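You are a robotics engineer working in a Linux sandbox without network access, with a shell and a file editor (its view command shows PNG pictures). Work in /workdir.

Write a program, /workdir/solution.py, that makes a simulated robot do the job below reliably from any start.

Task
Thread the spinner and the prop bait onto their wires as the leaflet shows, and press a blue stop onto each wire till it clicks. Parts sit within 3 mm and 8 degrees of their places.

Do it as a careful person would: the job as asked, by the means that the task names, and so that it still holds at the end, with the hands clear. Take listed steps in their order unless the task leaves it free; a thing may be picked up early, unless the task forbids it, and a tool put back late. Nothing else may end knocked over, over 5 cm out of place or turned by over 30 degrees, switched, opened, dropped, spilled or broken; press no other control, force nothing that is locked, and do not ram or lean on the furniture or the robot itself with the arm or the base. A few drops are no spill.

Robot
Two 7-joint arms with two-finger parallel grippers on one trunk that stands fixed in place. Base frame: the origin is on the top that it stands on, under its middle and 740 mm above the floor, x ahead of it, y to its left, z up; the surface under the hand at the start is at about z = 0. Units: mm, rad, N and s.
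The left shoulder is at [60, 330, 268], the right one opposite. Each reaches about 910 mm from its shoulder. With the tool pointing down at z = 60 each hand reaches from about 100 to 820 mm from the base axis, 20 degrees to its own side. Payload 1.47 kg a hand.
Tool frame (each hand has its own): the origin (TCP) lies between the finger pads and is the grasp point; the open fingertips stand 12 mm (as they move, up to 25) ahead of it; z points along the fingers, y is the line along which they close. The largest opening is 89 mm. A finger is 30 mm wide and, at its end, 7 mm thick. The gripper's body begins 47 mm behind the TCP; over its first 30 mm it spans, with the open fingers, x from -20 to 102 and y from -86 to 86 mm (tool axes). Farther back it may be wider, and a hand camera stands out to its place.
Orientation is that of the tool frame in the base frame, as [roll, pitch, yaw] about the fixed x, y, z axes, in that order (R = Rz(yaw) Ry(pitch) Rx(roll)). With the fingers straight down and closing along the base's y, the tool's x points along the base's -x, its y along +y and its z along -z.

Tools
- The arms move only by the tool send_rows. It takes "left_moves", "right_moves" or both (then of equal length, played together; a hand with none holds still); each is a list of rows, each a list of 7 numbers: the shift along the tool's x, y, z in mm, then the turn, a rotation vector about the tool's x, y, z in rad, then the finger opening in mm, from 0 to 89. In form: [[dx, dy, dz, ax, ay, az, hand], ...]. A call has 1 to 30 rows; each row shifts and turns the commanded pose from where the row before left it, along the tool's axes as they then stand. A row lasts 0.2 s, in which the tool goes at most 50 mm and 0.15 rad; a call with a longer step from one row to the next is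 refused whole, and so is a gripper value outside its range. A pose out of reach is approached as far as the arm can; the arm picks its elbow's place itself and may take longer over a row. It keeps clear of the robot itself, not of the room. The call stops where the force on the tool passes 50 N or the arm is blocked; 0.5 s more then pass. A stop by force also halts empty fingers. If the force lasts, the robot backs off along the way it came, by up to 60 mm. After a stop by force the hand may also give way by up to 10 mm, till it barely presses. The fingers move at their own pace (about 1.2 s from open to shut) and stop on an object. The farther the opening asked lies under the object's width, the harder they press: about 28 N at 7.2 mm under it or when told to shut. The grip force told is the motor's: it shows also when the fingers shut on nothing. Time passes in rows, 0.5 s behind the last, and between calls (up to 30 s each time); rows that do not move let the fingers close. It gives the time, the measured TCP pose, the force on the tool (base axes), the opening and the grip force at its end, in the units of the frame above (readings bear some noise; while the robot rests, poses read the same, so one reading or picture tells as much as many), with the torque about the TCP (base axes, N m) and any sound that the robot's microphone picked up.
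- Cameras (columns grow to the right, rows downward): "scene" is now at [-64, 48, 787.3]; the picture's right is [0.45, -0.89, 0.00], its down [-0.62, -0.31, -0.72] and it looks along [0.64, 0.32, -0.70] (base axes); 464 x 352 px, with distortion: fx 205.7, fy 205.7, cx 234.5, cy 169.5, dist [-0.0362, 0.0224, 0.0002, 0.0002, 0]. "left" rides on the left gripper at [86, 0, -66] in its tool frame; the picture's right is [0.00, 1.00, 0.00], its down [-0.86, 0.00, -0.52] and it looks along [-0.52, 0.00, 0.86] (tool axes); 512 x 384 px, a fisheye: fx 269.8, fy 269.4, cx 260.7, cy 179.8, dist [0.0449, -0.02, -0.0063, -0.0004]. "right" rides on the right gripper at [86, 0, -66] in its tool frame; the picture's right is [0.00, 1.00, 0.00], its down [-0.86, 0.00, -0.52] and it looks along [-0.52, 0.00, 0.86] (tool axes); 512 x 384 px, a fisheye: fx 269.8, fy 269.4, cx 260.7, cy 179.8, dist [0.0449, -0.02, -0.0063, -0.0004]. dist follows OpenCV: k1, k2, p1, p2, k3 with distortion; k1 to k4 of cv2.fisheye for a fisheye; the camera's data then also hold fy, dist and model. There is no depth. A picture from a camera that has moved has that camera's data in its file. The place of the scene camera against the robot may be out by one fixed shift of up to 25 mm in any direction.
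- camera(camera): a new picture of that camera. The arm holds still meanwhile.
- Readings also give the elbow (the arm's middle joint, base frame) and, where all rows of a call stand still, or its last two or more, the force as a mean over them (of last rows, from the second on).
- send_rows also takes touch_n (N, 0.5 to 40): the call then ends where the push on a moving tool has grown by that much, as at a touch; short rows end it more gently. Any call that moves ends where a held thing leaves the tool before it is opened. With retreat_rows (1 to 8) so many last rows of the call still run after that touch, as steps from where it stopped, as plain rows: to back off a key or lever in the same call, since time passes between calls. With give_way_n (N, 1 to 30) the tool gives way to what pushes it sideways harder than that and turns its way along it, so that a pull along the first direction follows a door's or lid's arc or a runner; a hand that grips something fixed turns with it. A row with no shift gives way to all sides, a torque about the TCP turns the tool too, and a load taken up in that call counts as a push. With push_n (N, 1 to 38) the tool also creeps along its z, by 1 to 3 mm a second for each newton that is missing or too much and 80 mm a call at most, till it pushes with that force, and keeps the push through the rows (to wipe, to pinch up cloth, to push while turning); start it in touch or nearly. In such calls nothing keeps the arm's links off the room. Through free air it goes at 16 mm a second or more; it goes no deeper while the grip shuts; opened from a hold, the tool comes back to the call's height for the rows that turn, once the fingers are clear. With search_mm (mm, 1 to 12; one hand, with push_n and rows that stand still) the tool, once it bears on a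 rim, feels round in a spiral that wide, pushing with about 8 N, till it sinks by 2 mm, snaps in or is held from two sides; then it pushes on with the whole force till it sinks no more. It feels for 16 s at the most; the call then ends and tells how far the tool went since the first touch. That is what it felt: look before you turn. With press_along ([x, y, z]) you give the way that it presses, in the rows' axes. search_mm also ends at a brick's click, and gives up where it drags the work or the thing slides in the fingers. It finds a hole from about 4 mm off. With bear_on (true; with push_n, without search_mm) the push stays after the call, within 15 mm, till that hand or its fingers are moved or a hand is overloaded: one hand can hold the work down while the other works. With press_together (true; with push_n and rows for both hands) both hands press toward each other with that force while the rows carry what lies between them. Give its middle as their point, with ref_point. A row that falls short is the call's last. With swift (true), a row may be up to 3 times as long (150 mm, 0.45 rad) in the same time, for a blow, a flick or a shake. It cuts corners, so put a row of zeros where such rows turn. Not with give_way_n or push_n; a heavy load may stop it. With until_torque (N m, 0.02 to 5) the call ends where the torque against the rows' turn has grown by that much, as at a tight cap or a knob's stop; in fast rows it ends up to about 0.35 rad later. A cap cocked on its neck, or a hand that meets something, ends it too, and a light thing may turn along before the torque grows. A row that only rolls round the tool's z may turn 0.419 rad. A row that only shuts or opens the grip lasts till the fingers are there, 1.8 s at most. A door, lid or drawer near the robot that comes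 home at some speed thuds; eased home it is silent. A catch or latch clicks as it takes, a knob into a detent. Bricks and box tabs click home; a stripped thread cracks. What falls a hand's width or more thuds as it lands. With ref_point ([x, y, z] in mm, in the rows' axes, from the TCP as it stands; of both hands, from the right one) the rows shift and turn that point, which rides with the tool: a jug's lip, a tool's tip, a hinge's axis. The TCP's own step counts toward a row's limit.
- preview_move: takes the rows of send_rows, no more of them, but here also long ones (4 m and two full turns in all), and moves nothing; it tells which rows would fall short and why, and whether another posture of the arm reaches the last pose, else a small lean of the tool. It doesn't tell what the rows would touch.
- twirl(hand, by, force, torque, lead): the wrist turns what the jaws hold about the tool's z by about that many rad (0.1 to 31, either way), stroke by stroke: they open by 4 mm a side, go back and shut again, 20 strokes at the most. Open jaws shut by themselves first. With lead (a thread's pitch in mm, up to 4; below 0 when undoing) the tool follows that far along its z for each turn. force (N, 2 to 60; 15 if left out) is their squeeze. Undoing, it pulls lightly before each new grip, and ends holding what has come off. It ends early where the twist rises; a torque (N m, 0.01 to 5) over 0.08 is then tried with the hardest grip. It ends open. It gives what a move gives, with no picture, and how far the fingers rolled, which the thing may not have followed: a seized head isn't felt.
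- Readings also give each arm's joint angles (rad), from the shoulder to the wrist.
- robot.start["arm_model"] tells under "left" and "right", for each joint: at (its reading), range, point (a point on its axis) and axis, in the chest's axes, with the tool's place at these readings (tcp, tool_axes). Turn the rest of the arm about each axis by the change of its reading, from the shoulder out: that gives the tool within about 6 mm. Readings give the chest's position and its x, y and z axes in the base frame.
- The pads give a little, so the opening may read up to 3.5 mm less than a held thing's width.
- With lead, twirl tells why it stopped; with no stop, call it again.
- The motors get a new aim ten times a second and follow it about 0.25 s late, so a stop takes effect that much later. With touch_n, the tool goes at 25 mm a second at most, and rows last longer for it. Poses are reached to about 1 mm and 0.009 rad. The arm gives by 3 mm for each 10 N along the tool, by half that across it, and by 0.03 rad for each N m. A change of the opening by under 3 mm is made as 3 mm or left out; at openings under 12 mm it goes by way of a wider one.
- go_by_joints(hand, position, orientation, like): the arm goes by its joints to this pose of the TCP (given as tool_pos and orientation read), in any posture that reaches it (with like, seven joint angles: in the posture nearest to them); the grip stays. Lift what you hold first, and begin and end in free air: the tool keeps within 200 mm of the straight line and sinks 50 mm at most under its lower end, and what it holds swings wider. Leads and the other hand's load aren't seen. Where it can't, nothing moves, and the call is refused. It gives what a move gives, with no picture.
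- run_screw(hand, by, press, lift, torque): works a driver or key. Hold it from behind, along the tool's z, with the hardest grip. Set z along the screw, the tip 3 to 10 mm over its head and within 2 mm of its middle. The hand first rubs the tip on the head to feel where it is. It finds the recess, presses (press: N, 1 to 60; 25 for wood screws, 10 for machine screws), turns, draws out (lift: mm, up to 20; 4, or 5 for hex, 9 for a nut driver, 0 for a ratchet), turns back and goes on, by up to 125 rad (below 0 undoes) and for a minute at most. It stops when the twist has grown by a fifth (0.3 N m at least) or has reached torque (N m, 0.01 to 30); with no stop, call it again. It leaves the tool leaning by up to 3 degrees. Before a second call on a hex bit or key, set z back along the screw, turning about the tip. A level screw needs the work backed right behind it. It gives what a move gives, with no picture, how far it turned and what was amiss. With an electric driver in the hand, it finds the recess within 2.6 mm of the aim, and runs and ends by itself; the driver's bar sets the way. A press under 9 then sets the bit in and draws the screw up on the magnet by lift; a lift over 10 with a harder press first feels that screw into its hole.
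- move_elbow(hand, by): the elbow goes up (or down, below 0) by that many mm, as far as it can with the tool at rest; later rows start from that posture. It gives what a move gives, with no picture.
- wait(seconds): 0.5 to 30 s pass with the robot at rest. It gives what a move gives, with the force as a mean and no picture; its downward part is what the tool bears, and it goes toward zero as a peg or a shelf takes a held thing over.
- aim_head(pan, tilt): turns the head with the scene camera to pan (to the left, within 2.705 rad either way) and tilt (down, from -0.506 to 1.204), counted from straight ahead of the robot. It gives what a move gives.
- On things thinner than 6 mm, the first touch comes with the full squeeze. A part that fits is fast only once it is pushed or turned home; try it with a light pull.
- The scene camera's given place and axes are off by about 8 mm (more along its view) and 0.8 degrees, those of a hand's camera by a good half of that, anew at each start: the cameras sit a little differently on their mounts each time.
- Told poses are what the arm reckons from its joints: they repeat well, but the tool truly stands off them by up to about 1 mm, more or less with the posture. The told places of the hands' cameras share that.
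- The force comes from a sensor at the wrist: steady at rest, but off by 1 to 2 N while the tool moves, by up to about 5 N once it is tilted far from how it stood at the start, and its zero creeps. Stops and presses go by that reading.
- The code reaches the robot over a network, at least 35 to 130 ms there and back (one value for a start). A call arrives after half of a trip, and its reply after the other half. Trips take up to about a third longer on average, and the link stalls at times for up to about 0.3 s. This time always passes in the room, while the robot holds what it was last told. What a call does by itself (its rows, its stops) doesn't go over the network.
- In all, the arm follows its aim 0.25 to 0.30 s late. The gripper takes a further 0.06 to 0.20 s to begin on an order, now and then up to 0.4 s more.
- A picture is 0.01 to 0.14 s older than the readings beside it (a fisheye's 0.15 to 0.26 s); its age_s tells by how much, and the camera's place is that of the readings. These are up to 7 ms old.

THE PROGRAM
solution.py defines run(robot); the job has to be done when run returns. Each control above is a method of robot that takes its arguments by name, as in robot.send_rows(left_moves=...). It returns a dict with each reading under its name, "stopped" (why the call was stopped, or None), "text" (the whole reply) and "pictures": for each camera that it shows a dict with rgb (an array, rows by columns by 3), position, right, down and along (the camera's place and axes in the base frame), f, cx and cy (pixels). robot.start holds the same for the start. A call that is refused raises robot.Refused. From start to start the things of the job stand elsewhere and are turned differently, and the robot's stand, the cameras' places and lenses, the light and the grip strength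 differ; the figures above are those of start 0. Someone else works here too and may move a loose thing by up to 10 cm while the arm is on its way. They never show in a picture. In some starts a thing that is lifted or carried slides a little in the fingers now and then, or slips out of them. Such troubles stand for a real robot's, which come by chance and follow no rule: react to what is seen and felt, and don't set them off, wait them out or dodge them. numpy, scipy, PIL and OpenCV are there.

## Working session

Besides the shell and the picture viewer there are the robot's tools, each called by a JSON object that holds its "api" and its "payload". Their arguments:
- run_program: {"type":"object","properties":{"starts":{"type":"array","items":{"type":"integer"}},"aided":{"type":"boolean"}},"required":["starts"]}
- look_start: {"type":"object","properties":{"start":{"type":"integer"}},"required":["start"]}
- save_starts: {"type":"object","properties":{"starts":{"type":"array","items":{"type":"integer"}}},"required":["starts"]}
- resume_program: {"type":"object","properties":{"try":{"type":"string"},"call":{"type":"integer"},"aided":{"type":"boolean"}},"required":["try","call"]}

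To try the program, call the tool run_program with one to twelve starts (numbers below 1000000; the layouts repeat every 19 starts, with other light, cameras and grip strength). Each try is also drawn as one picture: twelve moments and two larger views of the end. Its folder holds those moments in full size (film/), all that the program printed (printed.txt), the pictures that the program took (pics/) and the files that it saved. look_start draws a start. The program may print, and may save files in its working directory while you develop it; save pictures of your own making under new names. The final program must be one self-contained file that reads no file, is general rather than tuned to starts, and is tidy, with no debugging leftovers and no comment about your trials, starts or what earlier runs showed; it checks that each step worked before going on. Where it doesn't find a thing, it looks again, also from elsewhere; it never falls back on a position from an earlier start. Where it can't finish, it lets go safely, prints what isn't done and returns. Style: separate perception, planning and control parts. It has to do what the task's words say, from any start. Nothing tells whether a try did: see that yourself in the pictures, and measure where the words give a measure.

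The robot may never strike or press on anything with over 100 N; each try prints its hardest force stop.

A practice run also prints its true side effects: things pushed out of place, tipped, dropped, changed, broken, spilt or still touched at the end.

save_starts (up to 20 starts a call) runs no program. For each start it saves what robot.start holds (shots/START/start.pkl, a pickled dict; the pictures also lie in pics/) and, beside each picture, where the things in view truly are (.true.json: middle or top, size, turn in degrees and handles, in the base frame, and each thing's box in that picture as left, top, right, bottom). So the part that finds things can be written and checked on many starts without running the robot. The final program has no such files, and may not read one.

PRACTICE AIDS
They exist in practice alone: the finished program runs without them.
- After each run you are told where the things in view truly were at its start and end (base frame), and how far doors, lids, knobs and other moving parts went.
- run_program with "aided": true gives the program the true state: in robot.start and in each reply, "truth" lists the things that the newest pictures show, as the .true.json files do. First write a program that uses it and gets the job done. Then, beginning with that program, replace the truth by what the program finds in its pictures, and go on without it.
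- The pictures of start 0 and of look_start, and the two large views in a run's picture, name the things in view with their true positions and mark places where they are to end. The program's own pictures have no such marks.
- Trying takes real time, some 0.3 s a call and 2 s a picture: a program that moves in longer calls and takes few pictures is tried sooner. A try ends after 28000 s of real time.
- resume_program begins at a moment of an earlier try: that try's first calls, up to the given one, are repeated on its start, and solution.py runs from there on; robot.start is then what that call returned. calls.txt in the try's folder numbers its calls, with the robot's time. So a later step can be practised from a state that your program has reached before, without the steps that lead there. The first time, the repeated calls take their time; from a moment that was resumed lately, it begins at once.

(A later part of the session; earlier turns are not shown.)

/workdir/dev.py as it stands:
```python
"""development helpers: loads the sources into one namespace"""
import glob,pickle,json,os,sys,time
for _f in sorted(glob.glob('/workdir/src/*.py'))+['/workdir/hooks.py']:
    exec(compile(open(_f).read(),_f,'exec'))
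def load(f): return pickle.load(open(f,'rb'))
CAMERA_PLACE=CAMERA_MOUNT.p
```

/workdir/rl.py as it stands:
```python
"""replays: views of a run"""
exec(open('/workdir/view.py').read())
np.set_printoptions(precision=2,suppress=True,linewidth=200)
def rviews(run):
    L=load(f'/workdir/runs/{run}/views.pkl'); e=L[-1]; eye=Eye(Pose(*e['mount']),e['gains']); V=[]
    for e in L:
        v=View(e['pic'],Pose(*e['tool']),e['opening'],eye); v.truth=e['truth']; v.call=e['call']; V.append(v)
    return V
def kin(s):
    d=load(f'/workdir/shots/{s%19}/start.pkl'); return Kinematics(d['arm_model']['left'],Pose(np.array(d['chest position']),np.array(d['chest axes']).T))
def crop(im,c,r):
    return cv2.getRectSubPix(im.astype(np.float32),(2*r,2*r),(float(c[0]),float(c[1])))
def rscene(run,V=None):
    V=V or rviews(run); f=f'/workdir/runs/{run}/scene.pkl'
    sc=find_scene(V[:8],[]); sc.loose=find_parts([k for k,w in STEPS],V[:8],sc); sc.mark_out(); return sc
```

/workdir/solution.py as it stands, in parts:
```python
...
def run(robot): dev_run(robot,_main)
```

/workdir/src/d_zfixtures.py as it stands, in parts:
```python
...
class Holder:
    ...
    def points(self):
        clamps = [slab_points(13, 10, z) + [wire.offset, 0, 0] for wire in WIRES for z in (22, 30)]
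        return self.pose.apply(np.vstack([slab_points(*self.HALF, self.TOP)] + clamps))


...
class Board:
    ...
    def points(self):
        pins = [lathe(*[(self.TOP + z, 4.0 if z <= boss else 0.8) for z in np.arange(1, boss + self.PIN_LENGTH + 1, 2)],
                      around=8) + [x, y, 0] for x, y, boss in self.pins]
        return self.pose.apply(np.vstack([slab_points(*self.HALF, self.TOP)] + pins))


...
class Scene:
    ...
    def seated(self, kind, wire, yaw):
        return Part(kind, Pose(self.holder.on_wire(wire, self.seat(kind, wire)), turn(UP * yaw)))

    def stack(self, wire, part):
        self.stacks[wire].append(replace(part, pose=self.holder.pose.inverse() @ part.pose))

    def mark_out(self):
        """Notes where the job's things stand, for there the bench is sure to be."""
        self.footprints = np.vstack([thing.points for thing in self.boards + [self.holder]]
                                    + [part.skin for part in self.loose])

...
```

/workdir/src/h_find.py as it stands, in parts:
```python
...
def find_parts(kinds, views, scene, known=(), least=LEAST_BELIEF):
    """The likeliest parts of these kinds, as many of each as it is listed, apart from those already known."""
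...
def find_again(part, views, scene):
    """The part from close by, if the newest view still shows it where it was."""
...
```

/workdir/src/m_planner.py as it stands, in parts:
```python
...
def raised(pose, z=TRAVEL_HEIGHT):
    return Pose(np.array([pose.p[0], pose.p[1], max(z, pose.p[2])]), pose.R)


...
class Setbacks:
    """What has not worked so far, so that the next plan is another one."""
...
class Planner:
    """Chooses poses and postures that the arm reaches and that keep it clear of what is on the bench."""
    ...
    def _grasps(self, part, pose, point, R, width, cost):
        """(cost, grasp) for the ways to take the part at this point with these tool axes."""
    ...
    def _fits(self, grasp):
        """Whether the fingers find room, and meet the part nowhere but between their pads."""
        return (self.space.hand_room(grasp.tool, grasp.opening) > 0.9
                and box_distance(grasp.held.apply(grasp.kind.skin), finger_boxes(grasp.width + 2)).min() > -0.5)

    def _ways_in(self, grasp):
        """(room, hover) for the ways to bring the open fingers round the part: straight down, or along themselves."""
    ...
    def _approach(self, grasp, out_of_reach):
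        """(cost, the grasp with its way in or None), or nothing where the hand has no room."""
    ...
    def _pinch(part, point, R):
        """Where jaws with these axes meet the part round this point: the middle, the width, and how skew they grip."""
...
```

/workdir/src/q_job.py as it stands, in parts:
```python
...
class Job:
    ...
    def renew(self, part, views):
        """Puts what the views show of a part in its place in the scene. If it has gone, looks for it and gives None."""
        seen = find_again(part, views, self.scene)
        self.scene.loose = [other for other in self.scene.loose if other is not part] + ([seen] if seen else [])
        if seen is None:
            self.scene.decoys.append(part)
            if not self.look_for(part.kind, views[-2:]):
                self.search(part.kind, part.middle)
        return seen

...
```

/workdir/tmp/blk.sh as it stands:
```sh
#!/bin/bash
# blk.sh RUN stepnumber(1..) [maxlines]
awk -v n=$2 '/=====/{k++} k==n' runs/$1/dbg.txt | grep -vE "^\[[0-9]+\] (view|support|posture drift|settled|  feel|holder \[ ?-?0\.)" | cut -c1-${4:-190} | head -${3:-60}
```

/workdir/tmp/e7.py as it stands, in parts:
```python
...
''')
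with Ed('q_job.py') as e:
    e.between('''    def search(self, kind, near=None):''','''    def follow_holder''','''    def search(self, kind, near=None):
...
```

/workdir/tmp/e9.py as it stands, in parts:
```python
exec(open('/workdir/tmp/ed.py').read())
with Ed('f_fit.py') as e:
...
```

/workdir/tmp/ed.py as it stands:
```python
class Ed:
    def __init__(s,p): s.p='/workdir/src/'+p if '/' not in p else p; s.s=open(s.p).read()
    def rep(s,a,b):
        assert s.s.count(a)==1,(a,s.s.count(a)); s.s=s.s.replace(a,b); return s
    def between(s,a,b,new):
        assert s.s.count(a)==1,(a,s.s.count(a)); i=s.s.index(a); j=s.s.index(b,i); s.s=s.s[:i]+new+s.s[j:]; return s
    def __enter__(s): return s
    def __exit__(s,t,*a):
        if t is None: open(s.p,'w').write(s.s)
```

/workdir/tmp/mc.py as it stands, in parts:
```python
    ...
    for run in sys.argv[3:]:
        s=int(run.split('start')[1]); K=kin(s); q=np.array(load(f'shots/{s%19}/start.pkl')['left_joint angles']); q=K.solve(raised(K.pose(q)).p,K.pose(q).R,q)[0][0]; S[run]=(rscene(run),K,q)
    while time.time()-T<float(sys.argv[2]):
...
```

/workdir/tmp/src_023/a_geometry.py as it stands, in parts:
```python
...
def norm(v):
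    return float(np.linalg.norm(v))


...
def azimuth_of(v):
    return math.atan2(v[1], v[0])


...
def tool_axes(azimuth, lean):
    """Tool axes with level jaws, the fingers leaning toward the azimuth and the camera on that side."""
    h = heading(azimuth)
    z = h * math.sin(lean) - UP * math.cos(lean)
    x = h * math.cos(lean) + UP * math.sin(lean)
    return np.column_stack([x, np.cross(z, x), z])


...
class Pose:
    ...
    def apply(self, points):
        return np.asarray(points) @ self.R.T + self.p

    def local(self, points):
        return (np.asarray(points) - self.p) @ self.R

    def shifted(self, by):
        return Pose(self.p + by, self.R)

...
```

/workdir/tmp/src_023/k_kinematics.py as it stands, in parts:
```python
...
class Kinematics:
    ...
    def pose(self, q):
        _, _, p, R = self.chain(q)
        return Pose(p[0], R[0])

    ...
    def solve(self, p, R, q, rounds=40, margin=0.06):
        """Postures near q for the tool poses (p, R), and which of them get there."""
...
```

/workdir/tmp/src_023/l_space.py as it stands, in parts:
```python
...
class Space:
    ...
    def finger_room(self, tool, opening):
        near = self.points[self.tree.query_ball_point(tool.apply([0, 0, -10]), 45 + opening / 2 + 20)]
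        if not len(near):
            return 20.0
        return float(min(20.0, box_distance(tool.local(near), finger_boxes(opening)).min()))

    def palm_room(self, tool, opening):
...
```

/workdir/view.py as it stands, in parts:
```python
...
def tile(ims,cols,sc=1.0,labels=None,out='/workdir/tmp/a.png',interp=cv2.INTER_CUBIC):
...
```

```bash
cd /workdir; for s in 7 1 10 11; do echo "--- $s"; bash tmp/blk.sh 027_start$s 1 70 170; done
```

```text
--- 7
[30] ===== skirt spinner 35.7
[30] no grasp [886.5 526.6  12.9] [0.8 0.6 0. ]
[47] again skirt [886.3 526.   12.8] [0.8 0.6 0.2] 1.26 4
[47] grasp [886.3 526.   15.2] az 21 lean 48 Lt 127 pad [-7.5  0.  17.4] z 20 SHIFT op 41.12715916350942 [-0.1  0.9 -0.1  1.  -0.1  0.4  0.3]
[54] again skirt [886.1 526.   13.1] [0.8 0.6 0.2] 1.28 6
[58] closed 16.1 [-0.2 -0.1  0.3]
[59] load [ 0.1  0.  -0.2]
[60] load [ 0.1  0.1 -0.1]
[61] in hand -1.6 score 135 next 63
[61] low way down [array([879.6, 519.5,  84.8]), array([523.3, 502.8,  83.8]), array([523.3, 502.8,  51.8])]
[63] INJECT [523.2 503.   52.2]
[65] SLIPPED 0.0 [523.1 502.5  51.4] None
[85] look for skirt [(array([532.9, 488.9,  11.3]), array([ 1. ,  0.2, -0.1]))]
[85] no grasp [532.9 488.9  11.3] [ 1.   0.2 -0.1]
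[121] again skirt [533.2 489.2   9.1] [ 1.   0.2 -0.2] 1.29 6
[121] grasp [533.2 489.2  10.4] az 10 lean -24 Lt 77 pad [ 8.4  0.  18.4] z 21 SHIFT op 38.862918491285484 [-0.2  0.5 -0.2  1.3  0.   1.8 -0.2]
[129] again skirt [532.9 488.9   9.6] [ 1.   0.2 -0.2] 1.29 8
[133] closed 24.8 [0.2 0.1 0.1]
[134] load [-0.2 -0.1 -0.3]
[135] load [-0.1  0.  -0.2]
[136] in hand 0.4 score 260 next 106
[136] low way down [array([533.2, 489.2, 136.1]), array([507.5, 506.1, 130.1]), array([507.5, 506.1,  45.7])]
[139] set down [528.8 505.9  25.7] [0.3 0.  1. ]
[141] no grasp [528.8 505.9  25.7] [0.3 0.  1. ]
[176] again skirt [528.  506.3  22.6] [0. 0. 1.] 1.27 6
[176] grasp [528.  506.3  21. ] az 21 lean 46 Lt 46 pad [-7.5  0.  17.4] z 41  op 27.8 [-0.4 -0.3  0.   2.6 -0.   0.   0. ]
[184] again skirt [528.  506.3  22.3] [ 0. -0.  1.] 1.25 8
[188] closed 12.9 [0.2 0.2 0.6]
[189] load [ 0.1  0.2 -0.3]
[190] load [ 0.3  0.2 -0.5]
[191] in hand -0.2 score 179 next 109
[191] thread plan -18 105 40.0 [-0.9 -0.3  1.   2.4  1.3  0.4 -1.2]
[191] low way [array([520.9, 503. ,  95.1]), array([565.6, 437.8,  95.1]), array([596.7, 392.5,  95.1]), array([596.7, 392.5, 251.1])]
[195] in hand 0.2 score 368 next 195
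[199] enter True [  0.6  -0.5 -14.7] [ 0.1 -0.3 -0.4]
[204] seated -0.4 [0.4 0.1 0.3]
[210] on wire skirt -143
[210] shows 144 0.86 1.22
[211] real time 394
--- 1
[30] ===== skirt spinner 37.0
[30] grasp [556.7 478.   21. ] az 17 lean 46 Lt 46 pad [-7.5  0.  17.4] z 41  op 27.8 [-0.3 -0.3 -0.   2.6 -0.   0.   0. ]
[38] again skirt [556.4 478.   23.4] [ 0. -0.  1.] 1.07 2
[42] closed 12.0 [-0.   0.4  0.5]
[43] load [-0.1  0.3  0.1]
[44] load [ 0.   0.4 -0.1]
[45] in hand -0.2 score 185 next 95
[45] thread plan 23 -30 40.0 [ 0.4 -0.2  0.1  2.4  2.1 -0.7 -1.6]
[45] low way [array([549.3, 477. ,  95. ]), array([499.4, 403.5,  95. ]), array([468.6, 357.9,  95. ]), array([468.6, 357.9, 251. ])]
[49] in hand -0.0 score 374 next 198
[50] INJECT [468.4 357.3 251.1]
[51] heard thud
[52] SLIPPED 0.0 [468.4 357.6 251.1] None
[73] look for skirt [(array([607.4, 361.2,  35. ]), array([ 0., -0.,  1.]))]
[73] no grasp [607.4 361.2  35. ] [ 0. -0.  1.]
[112] again skirt [613.5 368.3  23.7] [ 0.8  0.6 -0.1] 1.21 6
[112] grasp [613.5 368.3  25.2] az -35 lean 36 Lt 102 pad [-4.   0.  19.9] z 21 SHIFT op 57.29419369139046 [-0.1 -0.  -0.1  2.1  0.7  0.7 -1.3]
[122] again skirt [613.2 368.4  23.8] [ 0.8  0.6 -0.1] 1.22 8
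[126] touched [-0.4  1.3  2.6] [-0.2  0.9  1.2]
[128] short 4.2 0.01
[128] closed 21.6 [0.3 3.3 7.7]
[129] load [ 0.6 -1.1  1.4]
[130] load [ 0.3  0.1 -0.1]
[131] in hand 0.6 score 87 next 71
[131] low way down [array([589.9, 384.4,  91.7]), array([443.2, 401. ,  90.2]), array([443.2, 401. ,  58.2])]
[134] set down [454.7 393.4  12.4] [ 0.7  0.7 -0. ]
[136] no grasp [454.7 393.4  12.4] [ 0.7  0.7 -0. ]
[173] again skirt [458.2 391.4   9. ] [ 0.6  0.8 -0.2] 1.3 6
[173] grasp [458.2 391.4  10.5] az 51 lean -24 Lt 77 pad [10.6  0.  20.6] z 36 SHIFT op 34.31302875823806 [-0.2  0.1 -0.1  1.8  0.2  1.6  0.5]
[181] again skirt [458.  391.4   9.3] [ 0.6  0.8 -0.2] 1.3 8
[185] closed 12.9 [-0.1  0.1 -0.2]
[186] load [ 0.3 -0.2 -0.2]
[187] load [0.1 0.  0.1]
[188] in hand -0.2 score 118 next 87
[188] low way down [array([466.8, 401.8, 105.1]), array([437.9, 403.7, 110. ]), array([437.9, 403.7,  55. ])]
[191] set down [455.3 393.4  22.9] [ 0.1 -0.1  1. ]
[193] no grasp [455.3 393.4  22.9] [ 0.1 -0.1  1. ]
[230] again skirt [459.6 390.2  21.9] [ 0. -0.  1.] 1.28 6
[230] grasp [459.6 390.2  21. ] az -6 lean 46 Lt 46 pad [-7.5  0.  17.4] z 41  op 27.8 [-0.7 -0.8  0.5  2.8  1.2  0.6 -1.2]
[238] again skirt [459.4 390.2  21.6] [ 0. -0.  1.] 1.26 8
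[242] closed 12.0 [-0.3 -0.   0.6]
[243] load [ 0.1  0.1 -0.6]
[244] load [ 0.3  0.2 -0.8]
[245] in hand -0.2 score 184 next 90
[245] thread plan 0 -30 40.0 [-0.7 -0.7  0.7  2.7  1.3  0.4 -1. ]
[245] low way [array([452.4, 391. ,  95.1]), array([452.4, 391. ,  95.1]), array([460.8, 368.5,  95.1]), array([460.8, 368.5, 251.1])]
[249] in hand -0.0 score 375 next 185
[253] enter True [  1.9  -0.3 -15.5] [-0.5  0.2 -1.1]
[257]   stopped at 128.6 [ 1.8 -0.1 -0.6]
[261] seated 2.8 [-0.3  0.   0. ]
[267] holder [ 1.2 -0.3  0. ] 0.1
[267] on wire skirt 36
[267] shows 143 0.79 1.29
[268] real time 467
--- 10
[30] ===== skirt spinner 36.9
[30] grasp [804.6 375.2  21. ] az -27 lean 46 Lt 46 pad [-7.5  0.  17.4] z 41  op 27.8 [-0.6  0.6  0.6  1.5  0.4  0.5 -0.9]
[38] again skirt [804.3 375.6  19.4] [0. 0. 1.] 0.88 2
[43] closed 13.4 [-0.3  0.8  0.3]
[44] load [ 0.4  0.  -0.2]
[45] load [0.3 0.2 0. ]
[46] in hand -0.0 score 175 next 87
[46] thread plan -24 135 40.0 [-0.2 -0.3  0.1  2.5  1.1  0.5 -1.4]
[46] low way [array([798.6, 379. ,  95. ]), array([735.4, 435.4,  94.9]), array([694.4, 472. ,  94.8]), array([694.4, 472. , 250.8])]
[48] INJECT [735.5 434.9  94.9]
[50] SLIPPED 0.0 [735.5 435.1  94.8] None
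[66] look for skirt [(array([742.5, 431. ,  33. ]), array([ 0., -0.,  1.]))]
[66] no grasp [742.5 431.   33. ] [ 0. -0.  1.]
[96] again skirt [742.8 431.3  33.4] [0. 0. 1.] 1.28 5
[96] grasp [742.8 431.3  33. ] az -22 lean 46 Lt 46 pad [-7.5  0.  17.4] z 41  op 27.8 [-0.1  0.3 -0.1  1.7  1.   0.6 -1.3]
[106] again skirt [742.6 431.3  33.2] [0. 0. 1.] 1.25 7
[112] closed 13.4 [0.  0.3 0.5]
[113] load [0.2 0.3 0.2]
[114] load [0.1 0.  0.2]
[115] in hand -0.4 score 192 next 106
[115] thread plan -19 135 40.0 [-0.1 -0.3 -0.   2.5  1.   0.3 -1.3]
[115] low way [array([735.4, 433.2, 106. ]), array([687.5, 431.2, 100.8]), array([632.8, 428.9,  95. ]), array([632.8, 428.9, 251. ])]
[119] in hand -0.0 score 379 next 199
[125]   stopped at 158.9 [-0.8 -0.4 -0.2]
[126] enter True [  0.3   0.5 -13.2] [-0.7 -0.9  0.8]
[130]   stopped at 65.0 [ 0.  -0.4  0. ]
[132] seated 1.0 [-0.1 -0.1  0. ]
[138] on wire skirt -133
[138] shows 141 0.92 1.23
[139] real time 325
--- 11
[31] ===== skirt spinner 38.9
[31] grasp [546.7 525.3  21. ] az 22 lean 46 Lt 46 pad [-7.5  0.  17.4] z 41  op 27.8 [-0.4 -0.2  0.   2.6 -0.   0.   0. ]
[39] again skirt [546.5 524.8  22.5] [-0. -0.  1.] 1.04 2
[45] closed 13.7 [-0.1  0.4 -0.1]
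[46] load [-0.2  0.2 -0.1]
[47] load [-0.3  0.3  0. ]
[48] in hand 0.2 score 193 next 102
[48] thread plan 23 -120 40.0 [-0.  -0.1  0.5  2.2  2.2 -0.7 -1.6]
[48] low way [array([539.1, 522.7,  94.4]), array([491. , 344.9,  94.4]), array([476.7, 291.8,  94.4]), array([476.7, 291.8, 250.4])]
[50] INJECT [490.7 344.7  95.1]
[52] SLIPPED 0.0 [490.4 345.4  94.7] None
[67] look for skirt [(array([467.4, 333.4,  11.8]), array([-0.9, -0.4, -0. ]))]
[67] no grasp [467.4 333.4  11.8] [-0.9 -0.4 -0. ]
[105] again skirt [466.2 332.6  15.1] [-0.9 -0.4  0.2] 1.26 6
[105] grasp [466.2 332.6  15.4] az 22 lean 48 Lt 32 pad [-11.9   0.   21.8] z 41 SHIFT op 27.199992331198835 [ 0.6 -0.8 -0.4  2.8 -1.3  0.8  1.4]
[114] again skirt [466.2 332.7  15.1] [-0.9 -0.4  0.2] 1.27 8
[118] closed 13.7 [-0.1 -0.1 -0.1]
[119] load [ 0.6  0.  -0.2]
[120] load [ 0.4  0.  -0.2]
[121] in hand 0.8 score 211 next 39
[121] low way down [array([458.9, 329.8, 143.7]), array([507.1, 506.3, 140.1]), array([507.1, 506.3,  55.1])]
[124] set down [528.2 505.6  22.9] [ 0. -0.  1.]
[126] no grasp [528.2 505.6  22.9] [ 0. -0.  1.]
[164] again skirt [529.5 506.2  22.2] [ 0. -0.  1.] 1.28 6
[164] grasp [529.5 506.2  21. ] az 21 lean 46 Lt 46 pad [-7.5  0.  17.4] z 41  op 27.8 [-0.4 -0.3  0.   2.6 -0.   0.   0. ]
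[172] again skirt [529.4 506.1  22.2] [ 0. -0.  1.] 1.24 8
[178] closed 12.0 [ 0.  -0.3  0.2]
[179] load [ 0.3  0.  -0.3]
[180] load [ 0.3  0.2 -0.4]
[181] in hand -0.4 score 170 next 93
[181] thread plan 22 -120 40.0 [-0.  -0.1  0.5  2.3  2.2 -0.6 -1.6]
[181] low way [array([521.5, 503.7,  94.6]), array([488.5, 348.3,  94.6]), array([477. , 294.5,  94.6]), array([477. , 294.5, 250.6])]
[185] in hand 0.2 score 353 next 196
[191]   stopped at 159.2 [-0.9  1.1 -0.4]
[192] enter True [  0.5  -0.  -14.2] [-0.7  1.2  0.3]
[196]   stopped at 119.9 [-0.9  1.8 -1. ]
[200] seated 1.6 [-0.6  1.4 -0.2]
[206] on wire skirt 122
[206] shows 147 0.86 1.41
[207] real time 418
```

```bash
cd /workdir; rm tmp/INJECT; cat > tmp/RESUME <<'E'
def _resume(robot,n,count):
    global find_scene
    job=Job(robot); job.steps_left=list(STEPS[n:]); fs0=find_scene
    def fs(*a):
        sc=fs0(*a)
        for kind,wire in STEPS[:n]: sc.stack(wire,sc.seated(kind,wire,sc.holder.yaw))
        return sc
    find_scene=fs; first=job.first_survey
    def f():
        first(); job.steps_left=job.steps_left[:count]
    job.first_survey=f; job.run()
E
(cat tmp/RESUME; echo "def _main(robot): _resume(robot,1,1)") > tmp/EXP; grep -n "" runs/023_start18/calls.txt | sed -n 88,96p | cut -c1-200; bash tmp/blk.sh 023_start18 2 30;  bash tmp/blk.sh 023_start7 2 80 | grep -nE "SLIP|enter|closed|set down"
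```

```text
88:88 154.4 s send_rows
89:89 158.3 s send_rows
90:90 159.1 s send_rows
91:91 160.5 s send_rows
92:92 161.5 s send_rows
93:93 163.0 s send_rows
94:94 164.7 s go_by_joints
95:95 166.1 s go_by_joints
96:96 168.2 s send_rows
[64] ===== skirt spinner 118.5
[64] grasp [887.1 502.   21. ] az 12 lean 46 Lt 46 pad [-7.5  0.  17.4] z 36  op 28.4 [-0.2  0.9 -0.   1.   0.   0.5 -0. ]
[73] again skirt [887.2 501.9  23.3] [0. 0. 1.] 1.07 2
[77] closed 16.8 [0.1 0.2 0.2]
[79] in hand -0.4 score 217 next 136
[79] thread plan -19 105 40.0 [-0.  -0.3  0.   2.5  1.   0.3 -1.2]
[79] low way [array([879.7, 500.7,  89.7]), array([695.9, 433.6,  89.7]), array([644.2, 414.7,  89.7]), array([644.2, 414.7, 245.7])]
[83] in hand 0.2 score 413 next 261
[89]   stopped at 159.6 [ 0.1 -0.1 -0.4]
[90] SLIPPED 0.0 [671.1 354.2 216.5] stopped in row 1 (left hand): the force on the tool changed by as much as was asked; the commanded pose now lies on the row's line, as far along as the t
[103] on wire skirt -135
[103] shows 289 0.0 -0.24
[117] on wire skirt -135
[117] shows 288 0.0 -0.28
[131] look for skirt []
[154] mount [-1.2  2.8  5.3] [-3.7 12.2  4.4] holder [641.6 316.9   0. ] -135.4 boards 2 True True
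[154] [('white bead', [479.0, 248.0, 19.0], 1.0), ('head', [524.0, 404.0, 13.0], 1.0), ('red bead', [762.0, 504.0, 19.0], 1.0), ('red bead', [425.0, 106.0, 7.0], 1.0), ('striped body', [594.
[174] mount [-1.2  2.8  5.3] [-3.7 12.2  4.4] holder [641.6 316.5   0. ] -135.5 boards 2 True True
[174] [('white bead', [480.0, 248.0, 19.0], 1.0), ('head', [523.0, 404.0, 13.0], 1.0), ('striped body', [594.0, 414.0, 24.0], 1.0), ('red bead', [762.0, 504.0, 19.0], 1.0), ('red bead', [426
[194] mount [-1.2  2.8  5.3] [-3.7 12.2  4.4] holder [641.3 316.8   0. ] -135.4 boards 2 True True
[194] [('head', [523.0, 405.0, 13.0], 1.0), ('red bead', [762.0, 504.0, 19.0], 1.0), ('white bead', [480.0, 248.0, 19.0], 1.0), ('red bead', [426.0, 107.0, 7.0], 1.0), ('striped body', [594.
[194] look for skirt []
[214] mount [-1.2  2.8  5.3] [-3.7 12.2  4.4] holder [641.7 316.8   0. ] -135.3 boards 2 True True
[214] [('white bead', [479.0, 248.0, 19.0], 1.0), ('red bead', [762.0, 504.0, 19.0], 1.0), ('head', [523.0, 404.0, 13.0], 1.0), ('red bead', [425.0, 107.0, 7.0], 1.0), ('striped body', [594.
[234] mount [-1.2  2.8  5.3] [-3.7 12.2  4.4] holder [641.7 316.4   0. ] -135.5 boards 2 True True
[234] [('head', [523.0, 404.0, 13.0], 1.0), ('striped body', [594.0, 413.0, 24.0], 1.0), ('white bead', [479.0, 248.0, 19.0], 1.0), ('red bead', [762.0, 504.0, 19.0], 1.0), ('red bead', [426
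[254] mount [-1.2  2.8  5.3] [-3.7 12.2  4.4] holder [641.7 317.    0. ] -135.5 boards 2 True True
[254] [('head', [523.0, 404.0, 13.0], 1.0), ('red bead', [762.0, 504.0, 19.0], 1.0), ('white bead', [479.0, 248.0, 19.0], 1.0), ('red bead', [426.0, 107.0, 7.0], 1.0), ('white bead', [653.0,
[254] real time 659
11:[136] closed 12.9 [-0.2 -0.2  1. ]
14:[141] set down [527.7 506.4  12.1] [ 0.9  0.5 -0. ]
19:[191] closed 8.4 [0.1 0.1 0.3]
25:[202] SLIPPED 0.0 [666.4 327.1 212.8] stopped in row 8 (left hand): the held thing left the tool; the commanded pose is now the measured one
```

{"api": "resume_program", "payload": {"try": "023_start18", "call": 92, "aided": true}}

```text
start 18: the program ran to its end; ended at 544 s after 293 calls; force stops 0; side effects: none; picture: runs/028_start18/film.png
truly, at the start (base frame, mm): wire holder middle [642.0, 316.0, 88.0], turned -135.0 degrees; lure skirt middle [887.0, 501.0, 21.0], turned -23.0 degrees; bullet weight middle [410.0, 467.0, 14.0], turned 126.0 degrees; red bead middle [426.0, 106.0, 7.0], turned -67.0 degrees; spinner blade middle [638.0, 505.0, 11.0], turned 79.0 degrees; white bead middle [480.0, 247.0, 19.0], turned 14.0 degrees; lure propeller middle [434.0, 247.0, 26.0], turned -130.0 degrees; white bead middle [654.0, 670.0, 7.0], turned 114.0 degrees; striped lure body middle [595.0, 414.0, 24.0], turned -63.0 degrees; red bead middle [762.0, 503.0, 19.0], turned 163.0 degrees; lure head middle [524.0, 404.0, 13.0], turned -106.0 degrees; lure propeller middle [482.0, 206.0, 26.0], turned -130.0 degrees; wire stop middle [549.0, 530.0, 7.0], turned -143.0 degrees; wire stop middle [357.0, 266.0, 19.0], turned -6.0 degrees; lure parts board middle [459.0, 225.0, 14.0], turned -130.0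 degrees; leaflet middle [753.0, 158.0, 133.0], turned -134.0 degrees
truly, at the end (base frame, mm): wire holder middle [642.0, 316.0, 88.0], turned -135.0 degrees; lure skirt middle [683.0, 349.0, 176.0], turned -108.0 degrees; bullet weight middle [410.0, 467.0, 14.0], turned 126.0 degrees; red bead middle [426.0, 106.0, 7.0], turned -67.0 degrees; spinner blade middle [638.0, 505.0, 11.0], turned 79.0 degrees; white bead middle [480.0, 247.0, 19.0], turned 14.0 degrees; lure propeller middle [434.0, 247.0, 26.0], turned -130.0 degrees; white bead middle [654.0, 670.0, 7.0], turned 114.0 degrees; striped lure body middle [595.0, 414.0, 24.0], turned -63.0 degrees; red bead middle [762.0, 503.0, 19.0], turned 163.0 degrees; lure head middle [524.0, 404.0, 13.0], turned -106.0 degrees; lure propeller middle [607.0, 281.0, 46.0], turned -133.0 degrees; wire stop middle [549.0, 530.0, 7.0], turned -143.0 degrees; wire stop middle [357.0, 266.0, 19.0], turned -6.0 degrees; lure parts board middle [459.0, 225.0, 14.0], turned -130.0 degrees; leaflet middle [753.0, 158.0, 133.0], turned -134.0 degrees
Not done: skirt on the spinner. Stopped because the part could not be brought onto its wire.
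```

{"api": "resume_program", "payload": {"try": "023_start7", "call": 204, "aided": true}}

```text
start 7: the program ran to its end; ended at 469 s after 58 calls; force stops 0; side effects: none; picture: runs/029_start7/film.png
truly, at the start (base frame, mm): wire holder middle [644.0, 282.0, 88.0], turned -143.0 degrees; lure skirt middle [886.0, 525.0, 14.0], turned 127.0 degrees; bullet weight middle [673.0, 518.0, 26.0], turned 86.0 degrees; red bead middle [567.0, 358.0, 7.0], turned -68.0 degrees; spinner blade middle [620.0, 646.0, 6.0], turned 152.0 degrees; white bead middle [594.0, 437.0, 7.0], turned 144.0 degrees; lure propeller middle [382.0, 267.0, 26.0], turned -144.0 degrees; white bead middle [748.0, 650.0, 7.0], turned -2.0 degrees; striped lure body middle [505.0, 308.0, 24.0], turned -173.0 degrees; red bead middle [430.0, 458.0, 7.0], turned 166.0 degrees; lure head middle [749.0, 439.0, 25.0], turned -167.0 degrees; lure propeller middle [419.0, 216.0, 26.0], turned -144.0 degrees; wire stop middle [792.0, 491.0, 19.0], turned 33.0 degrees; wire stop middle [450.0, 363.0, 7.0], turned -172.0 degrees; blue t-shirt middle [241.0, 24.0, 30.0], its own corners (two of the hem, then the upper outer ends) [[345.0, 79.0, 3.0], [204.0, 67.0, 2.0], [205.0, 47.0, 14.0], [321.0, -2.0, 1.0]], the middle of its top edge [176.0, -1.0, 5.0], 19% lying open; lure parts board middle [402.0, 240.0, 14.0], turned -144.0 degrees
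truly, at the end (base frame, mm): wire holder middle [644.0, 282.0, 88.0], turned -143.0 degrees; lure skirt middle [732.0, 268.0, 20.0], turned 42.0 degrees; bullet weight middle [673.0, 518.0, 26.0], turned 86.0 degrees; red bead middle [567.0, 358.0, 7.0], turned -68.0 degrees; spinner blade middle [620.0, 646.0, 6.0], turned 152.0 degrees; white bead middle [594.0, 437.0, 7.0], turned 144.0 degrees; lure propeller middle [382.0, 267.0, 26.0], turned -144.0 degrees; white bead middle [748.0, 650.0, 7.0], turned -2.0 degrees; striped lure body middle [505.0, 308.0, 24.0], turned -173.0 degrees; red bead middle [430.0, 458.0, 7.0], turned 166.0 degrees; lure head middle [749.0, 439.0, 25.0], turned -167.0 degrees; lure propeller middle [604.0, 252.0, 46.0], turned -143.0 degrees; wire stop middle [792.0, 491.0, 19.0], turned 33.0 degrees; wire stop middle [450.0, 363.0, 7.0], turned -172.0 degrees; leaflet middle [777.0, 163.0, 133.0], turned -135.0 degrees; lure parts board middle [750.0, 519.0, 21.0], turned -134.0 degrees
Not done: skirt on the spinner. Stopped because the hand finds no way to take the part.
```

```bash
cd /workdir; bash tmp/blk.sh 028_start18 1 50 220; echo; bash tmp/blk.sh 029_start7 1 50 220
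```

```text
[30] ===== skirt spinner 194.7
[30] grasp [682.  348.5 177.2] az 0 lean 29 Lt 46 pad [-7.5  0.  17.4] z 41  op 27.8 [-0.6  0.2  0.7  1.9 -0.5  0.6  0.3]
[37] again skirt [681.  350.6 196.6] [ 0.3 -0.1  1. ] -5.89 2
[37] again skirt [683.5 349.4 179.9] [ 0.3 -0.2  0.9] 0.67 2
[37] look for skirt []
[50] look for skirt [(array([682.3, 349.3, 176.8]), array([ 0.3, -0.2,  0.9]))]
[50] grasp [682.3 349.3 176.8] az -28 lean 26 Lt 46 pad [-7.5  0.  17.4] z 41  op 27.8 [-0.3  0.3  0.3  1.7  0.2  0.8 -0.7]
[58] again skirt [677.1 351.9  44.3] [ 0.1 -0.1  1. ] 0.24 2
[58] again skirt [683.7 349.2 197.3] [ 0.3 -0.1  0.9] -5.81 2
[58] again skirt [683.8 349.5 181.7] [ 0.3 -0.1  0.9] 0.64 2
[58] look for skirt []
[72] look for skirt [(array([682.6, 349.3, 176.6]), array([ 0.3, -0.2,  0.9]))]
[72] grasp [682.6 349.3 176.6] az -28 lean 25 Lt 46 pad [-7.5  0.  17.4] z 41  op 27.8 [-0.3  0.3  0.3  1.7  0.2  0.8 -0.7]
[80] again skirt [678.4 352.4  49.9] [ 0.1 -0.1  1. ] 0.02 2
[80] again skirt [684.  349.1 197.8] [ 0.3 -0.2  0.9] -5.85 2
[80] again skirt [684.3 349.4 182.9] [ 0.3 -0.1  0.9] 0.64 2
[80] look for skirt []
[94] look for skirt [(array([682.7, 349.2, 176.1]), array([ 0.3, -0.2,  0.9]))]
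[94] grasp [682.7 349.2 176.1] az -28 lean 25 Lt 46 pad [-7.5  0.  17.4] z 41  op 27.8 [-0.3  0.3  0.3  1.7  0.2  0.8 -0.7]
[102] again skirt [677.2 352.   49.4] [ 0.1 -0.1  1. ] 0.03 2
[102] again skirt [683.8 349.4 197.4] [ 0.3 -0.1  0.9] -5.81 2
[102] again skirt [683.9 349.6 180.9] [ 0.3 -0.1  0.9] 0.67 2
[102] look for skirt []
[116] look for skirt [(array([682.4, 349.2, 176.6]), array([ 0.3, -0.2,  0.9]))]
[116] grasp [682.4 349.2 176.6] az -28 lean 25 Lt 46 pad [-7.5  0.  17.4] z 41  op 27.8 [-0.3  0.3  0.3  1.7  0.2  0.8 -0.7]
[124] again skirt [677.9 351.5  48.8] [ 0.1 -0.1  1. ] 0.06 2
[124] again skirt [683.8 349.3 198.7] [ 0.3 -0.2  0.9] -5.89 2
[124] again skirt [683.8 349.6 181.2] [ 0.3 -0.1  0.9] 0.65 2
[124] look for skirt []
[138] look for skirt [(array([682.5, 349.3, 176.5]), array([ 0.3, -0.2,  0.9]))]
[138] grasp [682.5 349.3 176.5] az -28 lean 25 Lt 46 pad [-7.5  0.  17.4] z 41  op 27.8 [-0.3  0.3  0.3  1.7  0.2  0.8 -0.7]
[146] again skirt [678.7 351.4  53.9] [ 0.1 -0.1  1. ] -0.15 2
[146] again skirt [683.8 349.6 197.9] [ 0.3 -0.1  0.9] -5.84 2
[146] again skirt [683.8 349.7 181.5] [ 0.3 -0.1  0.9] 0.65 2
[146] look for skirt []
[160] look for skirt [(array([682.4, 349.3, 176.4]), array([ 0.3, -0.2,  0.9]))]
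[160] grasp [682.4 349.3 176.4] az -28 lean 26 Lt 46 pad [-7.5  0.  17.4] z 41  op 27.8 [-0.3  0.3  0.3  1.7  0.2  0.8 -0.7]
[168] again skirt [677.6 352.3  47.4] [ 0.1 -0.1  1. ] 0.13 2
[168] again skirt [683.6 349.9 197.6] [ 0.3 -0.1  0.9] -5.83 2
[168] again skirt [683.7 349.7 181.3] [ 0.3 -0.1  0.9] 0.63 2
[168] look for skirt []
[182] look for skirt [(array([682.5, 349.3, 176.5]), array([ 0.3, -0.2,  0.9]))]
[182] grasp [682.5 349.3 176.5] az -28 lean 25 Lt 46 pad [-7.5  0.  17.4] z 41  op 27.8 [-0.3  0.3  0.3  1.7  0.2  0.8 -0.7]
[190] again skirt [678.5 351.8  52.2] [ 0.1 -0.1  1. ] -0.08 2
[190] again skirt [683.7 349.5 197.9] [ 0.3 -0.2  0.9] -5.87 2
[190] again skirt [683.9 349.8 181.1] [ 0.3 -0.1  0.9] 0.63 2
[190] look for skirt []
[204] look for skirt [(array([682.5, 349.2, 176.5]), array([ 0.3, -0.2,  0.9]))]
[204] grasp [682.5 349.2 176.5] az -28 lean 25 Lt 46 pad [-7.5  0.  17.4] z 41  op 27.8 [-0.3  0.3  0.3  1.7  0.2  0.8 -0.7]
[212] again skirt [678.  351.2  49.9] [ 0.1 -0.1  1. ] 0.02 2

[30] ===== skirt spinner 396.7
[30] no grasp [732.4 266.7  12. ] [-0.1  0.1 -1. ]
[57] again skirt [730.9 269.7  20.1] [-0.5  0.7 -0.5] 1.17 4
[57] no grasp [730.9 269.7  16. ] [-0.5  0.7 -0.5]
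[58] real time 88
```

```bash
cd /workdir; cat view.py; cat > tmp/v20.py <<'E'
exec(open('/workdir/rl.py').read())
A=[v for v in rviews('028_start18') if v.call<=37][-2:]+[v for v in rviews('029_start7') if v.call<=57][-4:]
tile([v.raw for v in A],3)
E
python tmp/v20.py
```

```text
exec(open('/workdir/dev.py').read())
def tile(ims,cols,sc=1.0,labels=None,out='/workdir/tmp/a.png',interp=cv2.INTER_CUBIC):
    ims=[np.dstack([i]*3) if i.ndim==2 else i for i in ims]
    ims=[cv2.resize(np.ascontiguousarray(np.clip(i,0,255).astype(np.uint8)),None,fx=sc,fy=sc,interpolation=interp) if sc!=1 else np.clip(i,0,255).astype(np.uint8) for i in ims]
    h=max(i.shape[0] for i in ims);w=max(i.shape[1] for i in ims); rows=(len(ims)+cols-1)//cols
    M=np.zeros((rows*h,cols*w,3),np.uint8)
    for k,i in enumerate(ims):
        M[k//cols*h:k//cols*h+i.shape[0],k%cols*w:k%cols*w+i.shape[1]]=i
        if labels: cv2.putText(M,str(labels[k]),(k%cols*w+3,k//cols*h+13),0,0.42,(255,255,0),1)
    cv2.imwrite(out,M[...,::-1])
```

View /workdir/tmp/a.png

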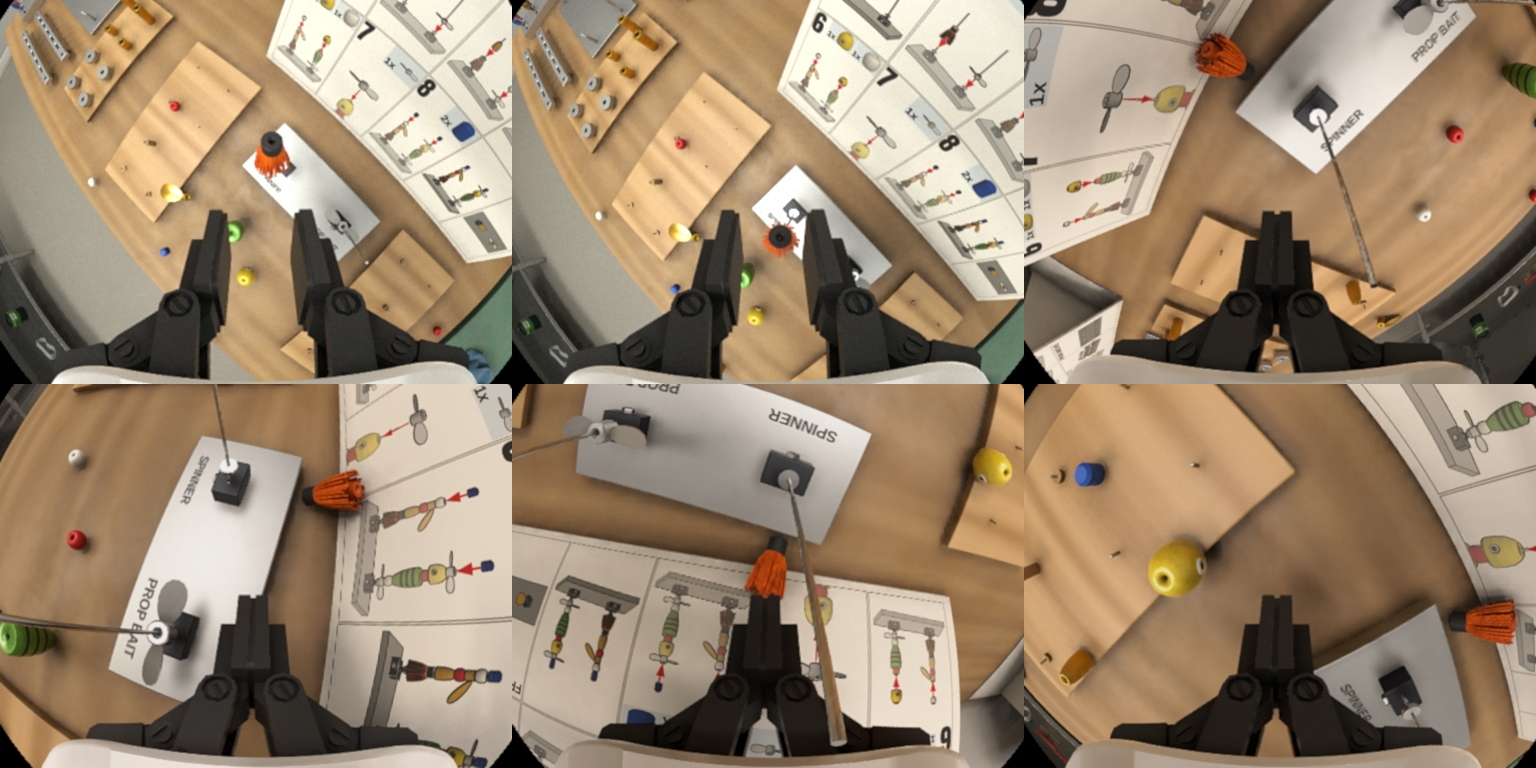

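```bash
cd /workdir; python - <<'E'
exec(open('/workdir/tmp/ed.py').read())
with Ed('q_job.py') as e:
    e.rep('''            self.scene.decoys.append(part)
            if not self.look_for''','''            self.scene.decoys.append(part)
            self.first_seen = [other for other in self.first_seen if norm(other.middle - part.middle) > 8]
            if not self.look_for''')
E
cat tmp/mc.py; cat tmp/drops.py; cat > tmp/t56.py <<'E'
exec(open('/workdir/rl.py').read()); np.set_printoptions(precision=1)
import collections
deg=lambda a:round(math.degrees(a))
run='029_start7'; s=7; V=rviews(run); sc=find_scene(V[:9],[]); sc.loose=find_parts([k for k,w in STEPS[1:]],V[:9],sc); sc.mark_out(); K=kin(s); q0=np.array(load(f'shots/{s%19}/start.pkl')['left_joint angles'])
q0=K.solve(raised(K.pose(q0)).p,K.pose(q0).R,q0)[0][0]; SB=Setbacks()
p0=[p for p in sc.loose if p.kind is SKIRT][0]; p=find_again(p0,V[-4:],sc); sc.loose.remove(p0); print(p.middle,p.axis,sc.holder.pose.local(p.middle),sc.leaflet.pose.local(p.middle))
for name,part in (('seen',p),('truth',replace(p,pose=p.pose.shifted(4*UP)))):
    P=Planner(K,sc,q0,SB); C=collections.Counter(); kind=part.kind
    first=azimuth_of(part.axis); points=[part.pose.apply(h*UP) for h in (41,36,21,10)]
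    for az,lean,pt in itertools.product(first+np.arange(24)*math.pi/12,np.radians(range(-24,61,12)),range(4)):
        R=tool_axes(az,lean); m,w,sk=P._pinch(part,points[pt],R)
        if sk>=1: C['skew']+=1; continue
        for c,g in P._grasps(part,part.pose,m,R,w,0):
            g=replace(g,threads=False)
            if P.space.palm_room(g.tool,g.opening)<0.9: C['palm']+=1; continue
            if P.space.finger_room(g.tool,g.opening)<0.9: C['finger']+=1; continue
            if not P._fits(g): C['fits']+=1; continue
            r=max(w[0] for w in P._ways_in(g))
            if r<1.2: C['way']+=1; continue
            a=P._approach(g,[]); C['ok' if a and a[1] else 'reach']+=1; print(deg(az),deg(lean),pt,round(w),round(sk,1),a and a[1] is not None)
    print(name,C)
E
python tmp/t56.py | tail -30
```

```text
exec(open('/workdir/rl.py').read()); np.set_printoptions(precision=1)
deg=lambda a:round(math.degrees(a))
def scene_at(base,k):
    sc=replace(base,loose=list(base.loose),stacks={w:[] for w in WIRES})
    for kind,wire in STEPS[:k]:
        c=[p for p in sc.loose if p.kind is kind]
        if c: sc.loose.remove(c[0])
        sc.stack(wire,sc.seated(kind,wire,sc.holder.yaw))
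    c=[p for p in sc.loose if p.kind is STEPS[k][0]]
    if c: sc.loose.remove(c[0])
    return sc
def rest(kind,way,yaw,xy,sc):
    R=turn(UP*yaw)@resting_axes(kind)[way][0]; p=Part(kind,Pose(np.array([*xy,0.0])-R@kind.middle*[1,1,0],R))
    return Part(kind,p.pose.shifted((sc.ground(p.middle)-p.skin[:,2].min())*UP))
def solve_part(K,sc,q,part,wire,depth=0):
    """chain of grasps; returns text, ok"""
    SB=Setbacks(); out=[]
    for i in range(3):
        sc2=replace(sc,loose=sc.loose+[part]); P=Planner(K,sc2,q,SB,part); g=P.grasp(part,wire)
        if g:
            r=P.route(g.posture,math.inf); P=Planner(K,sc,g.posture,SB); th,c=P.threading(g,wire); r2=P.route(th.stroke.posture,70)
            out.append(f'grasp lean {deg(lean_of(g.tool))} Lt {deg(angle_between(g.held.R[:,2],-UP))}'+(' NOROUTE1' if r is None else '')+(' NOROUTE2' if r2 is None else '')); return ' | '.join(out),r is not None and r2 is not None
        g=P.shifting(part)
        if not g: return ' | '.join(out+['NO SHIFT']),False
        r=P.route(g.posture,math.inf); P=Planner(K,sc,g.posture,SB); st=P.setting_down(g)
        if not st: return ' | '.join(out+['NO SETDOWN']),False
        r2=P.route(st.posture,70); q=st.posture
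        out.append(f'shift lean {deg(lean_of(g.tool))}'+(' NOROUTE1' if r is None else '')+(' NOROUTE2' if r2 is None else ''))
        part=Part(part.kind,st.poses[1]@g.held)
        if abs(part.axis[2])<0.75 and not part.kind.winged:
            a=unit(part.axis*[1,1,0]); R=turn_onto(part.axis,a)@part.pose.R; p=Part(part.kind,Pose(part.middle-R@part.kind.middle,R)); part=Part(p.kind,p.pose.shifted((sc.ground(p.middle)-p.skin[:,2].min())*UP))
    return ' | '.join(out+['LOOP']),False
if __name__=='__main__':
    seed=int(sys.argv[1]); rng=np.random.default_rng(seed); T=time.time(); S={}
    for run in sys.argv[3:]:
        s=int(run.split('start')[1]); K=kin(s); q=np.array(load(f'shots/{s%19}/start.pkl')['left_joint angles']); q=K.solve(raised(K.pose(q)).p,K.pose(q).R,q)[0][0]; S[run]=(rscene(run),K,q)
    while time.time()-T<float(sys.argv[2]):
        run=rng.choice(list(S)); base,K,q=S[run]; k=rng.integers(13); kind,wire=STEPS[k]; sc=scene_at(base,k)
        ways=list(resting_axes(kind)); way=rng.choice(ways,p=None) if kind.winged else rng.choice(ways,p=[.15,.85] if len(ways)==2 else [.1,.8,.1])
        if kind.winged and way=='lying' and kind is PROPELLER and rng.random()<.5: way='standing'
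        c=[p for p in base.loose if p.kind is kind]; o=c[0].middle[:2] if c and rng.random()<.6 else sc.holder.pose.p[:2]
        xy=o+rng.normal(0,55,2); yaw=rng.uniform(0,6.28); part=rest(kind,way,yaw,xy,sc)
        if cKDTree(sc.obstacles()).query(part.skin+[0,0,1.5])[0].min()<1.2: continue
        g=sc.ground(part.skin)
        if (g!=g[0]).mean()>0.2: continue
        t0=time.time(); txt,ok=solve_part(K,sc,q,part,wire); ob=sc.obstacles(); ob=ob[ob[:,2]>part.skin[:,2].min()+2]
        print('ok  ' if ok else 'FAIL',run,k,kind.name,way,np.round(xy,1).tolist(),round(yaw,2),'r',round(norm((part.middle-K.shoulder)[:2])),'near',round(cKDTree(ob).query(part.skin)[0].min(),1),'g',g[0],txt,round(time.time()-t0),flush=True)
"""for each drop: where it was let go, where the part came to rest, how the step ended"""
exec(open('/workdir/rl.py').read()); import re
NAME={'propeller':'lure propeller','skirt':'lure skirt','striped body':'striped lure body','head':'lure head','stop':'wire stop'}
for run in sys.argv[1:]:
    L=open(f'runs/{run}/dbg.txt').read().split('\n'); VV=load(f'runs/{run}/views.pkl'); steps=[i for i,l in enumerate(L) if '=====' in l]+[len(L)]
    for a,b in zip(steps,steps[1:]):
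        blk=L[a:b]; name=re.search(r'===== (.*) (spinner|prop bait) [\d.]+$',blk[0]).group(1); out=[]; inj=False
        for i,l in enumerate(blk):
            if 'INJECT' in l: inj=True
            if 'SLIPPED' in l:
                p=np.array(re.search(r'SLIPPED \S+ \[(.*?)\]',l).group(1).split(),float); call=int(l[1:l.index(']')])
                before=[t for v in VV if v['call']<call for t in v['truth'] or [] if t['name']==NAME.get(name,name)][-12:]
                vs=[v for v in VV if v['call']>call][:11]; T=[t for v in vs for t in v['truth'] or [] if t['name']==NAME.get(name,name) and t['centre'][2]<42 and all(norm(np.subtract(t['centre'],u['centre']))>2 for u in before)]
                t=T[0] if T else None
                out.append(f"{'inj' if inj else 'NAT'}@{call} {p.round().astype(int).tolist()}->"+(f"{np.round(t['centre']).astype(int).tolist()} d={round(norm((np.array(t['centre'])-p)[:2]))} tilt {t.get('tilt')}" if t else '?')); inj=False
        f=[l for l in blk if 'FAILED' in l]
        if out or f: print(run[4:],name,'|',' ; '.join(out),'|',f[0][f[0].index('FAILED')+12:][:90] if f else 'ok',b-a)
[731.1 269.6  16.9] [-0.5  0.7 -0.5] [-62.9  62.5  16.9] [-46.7 -13.   16.9]
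157 0 2 32 0.9 False
157 0 2 32 0.9 False
157 0 3 29 0.5 True
157 0 3 29 0.5 True
157 0 3 29 0.5 True
472 0 3 26 0.4 True
472 0 3 26 0.4 True
seen Counter({'palm': 4516, 'skew': 112, 'finger': 30, 'ok': 5, 'reach': 2, 'way': 1})
157 0 2 32 0.9 True
157 0 2 32 0.9 True
157 0 2 32 0.9 False
157 0 2 32 0.9 True
157 0 2 32 0.9 False
157 0 3 29 0.5 True
157 0 3 29 0.5 True
157 0 3 29 0.5 True
157 0 3 29 0.5 True
472 0 2 27 0.7 True
472 0 3 26 0.4 False
472 0 3 26 0.4 True
472 0 3 26 0.4 False
472 0 3 26 0.4 True
truth Counter({'palm': 4524, 'skew': 112, 'finger': 20, 'ok': 10, 'reach': 4, 'way': 4})
```

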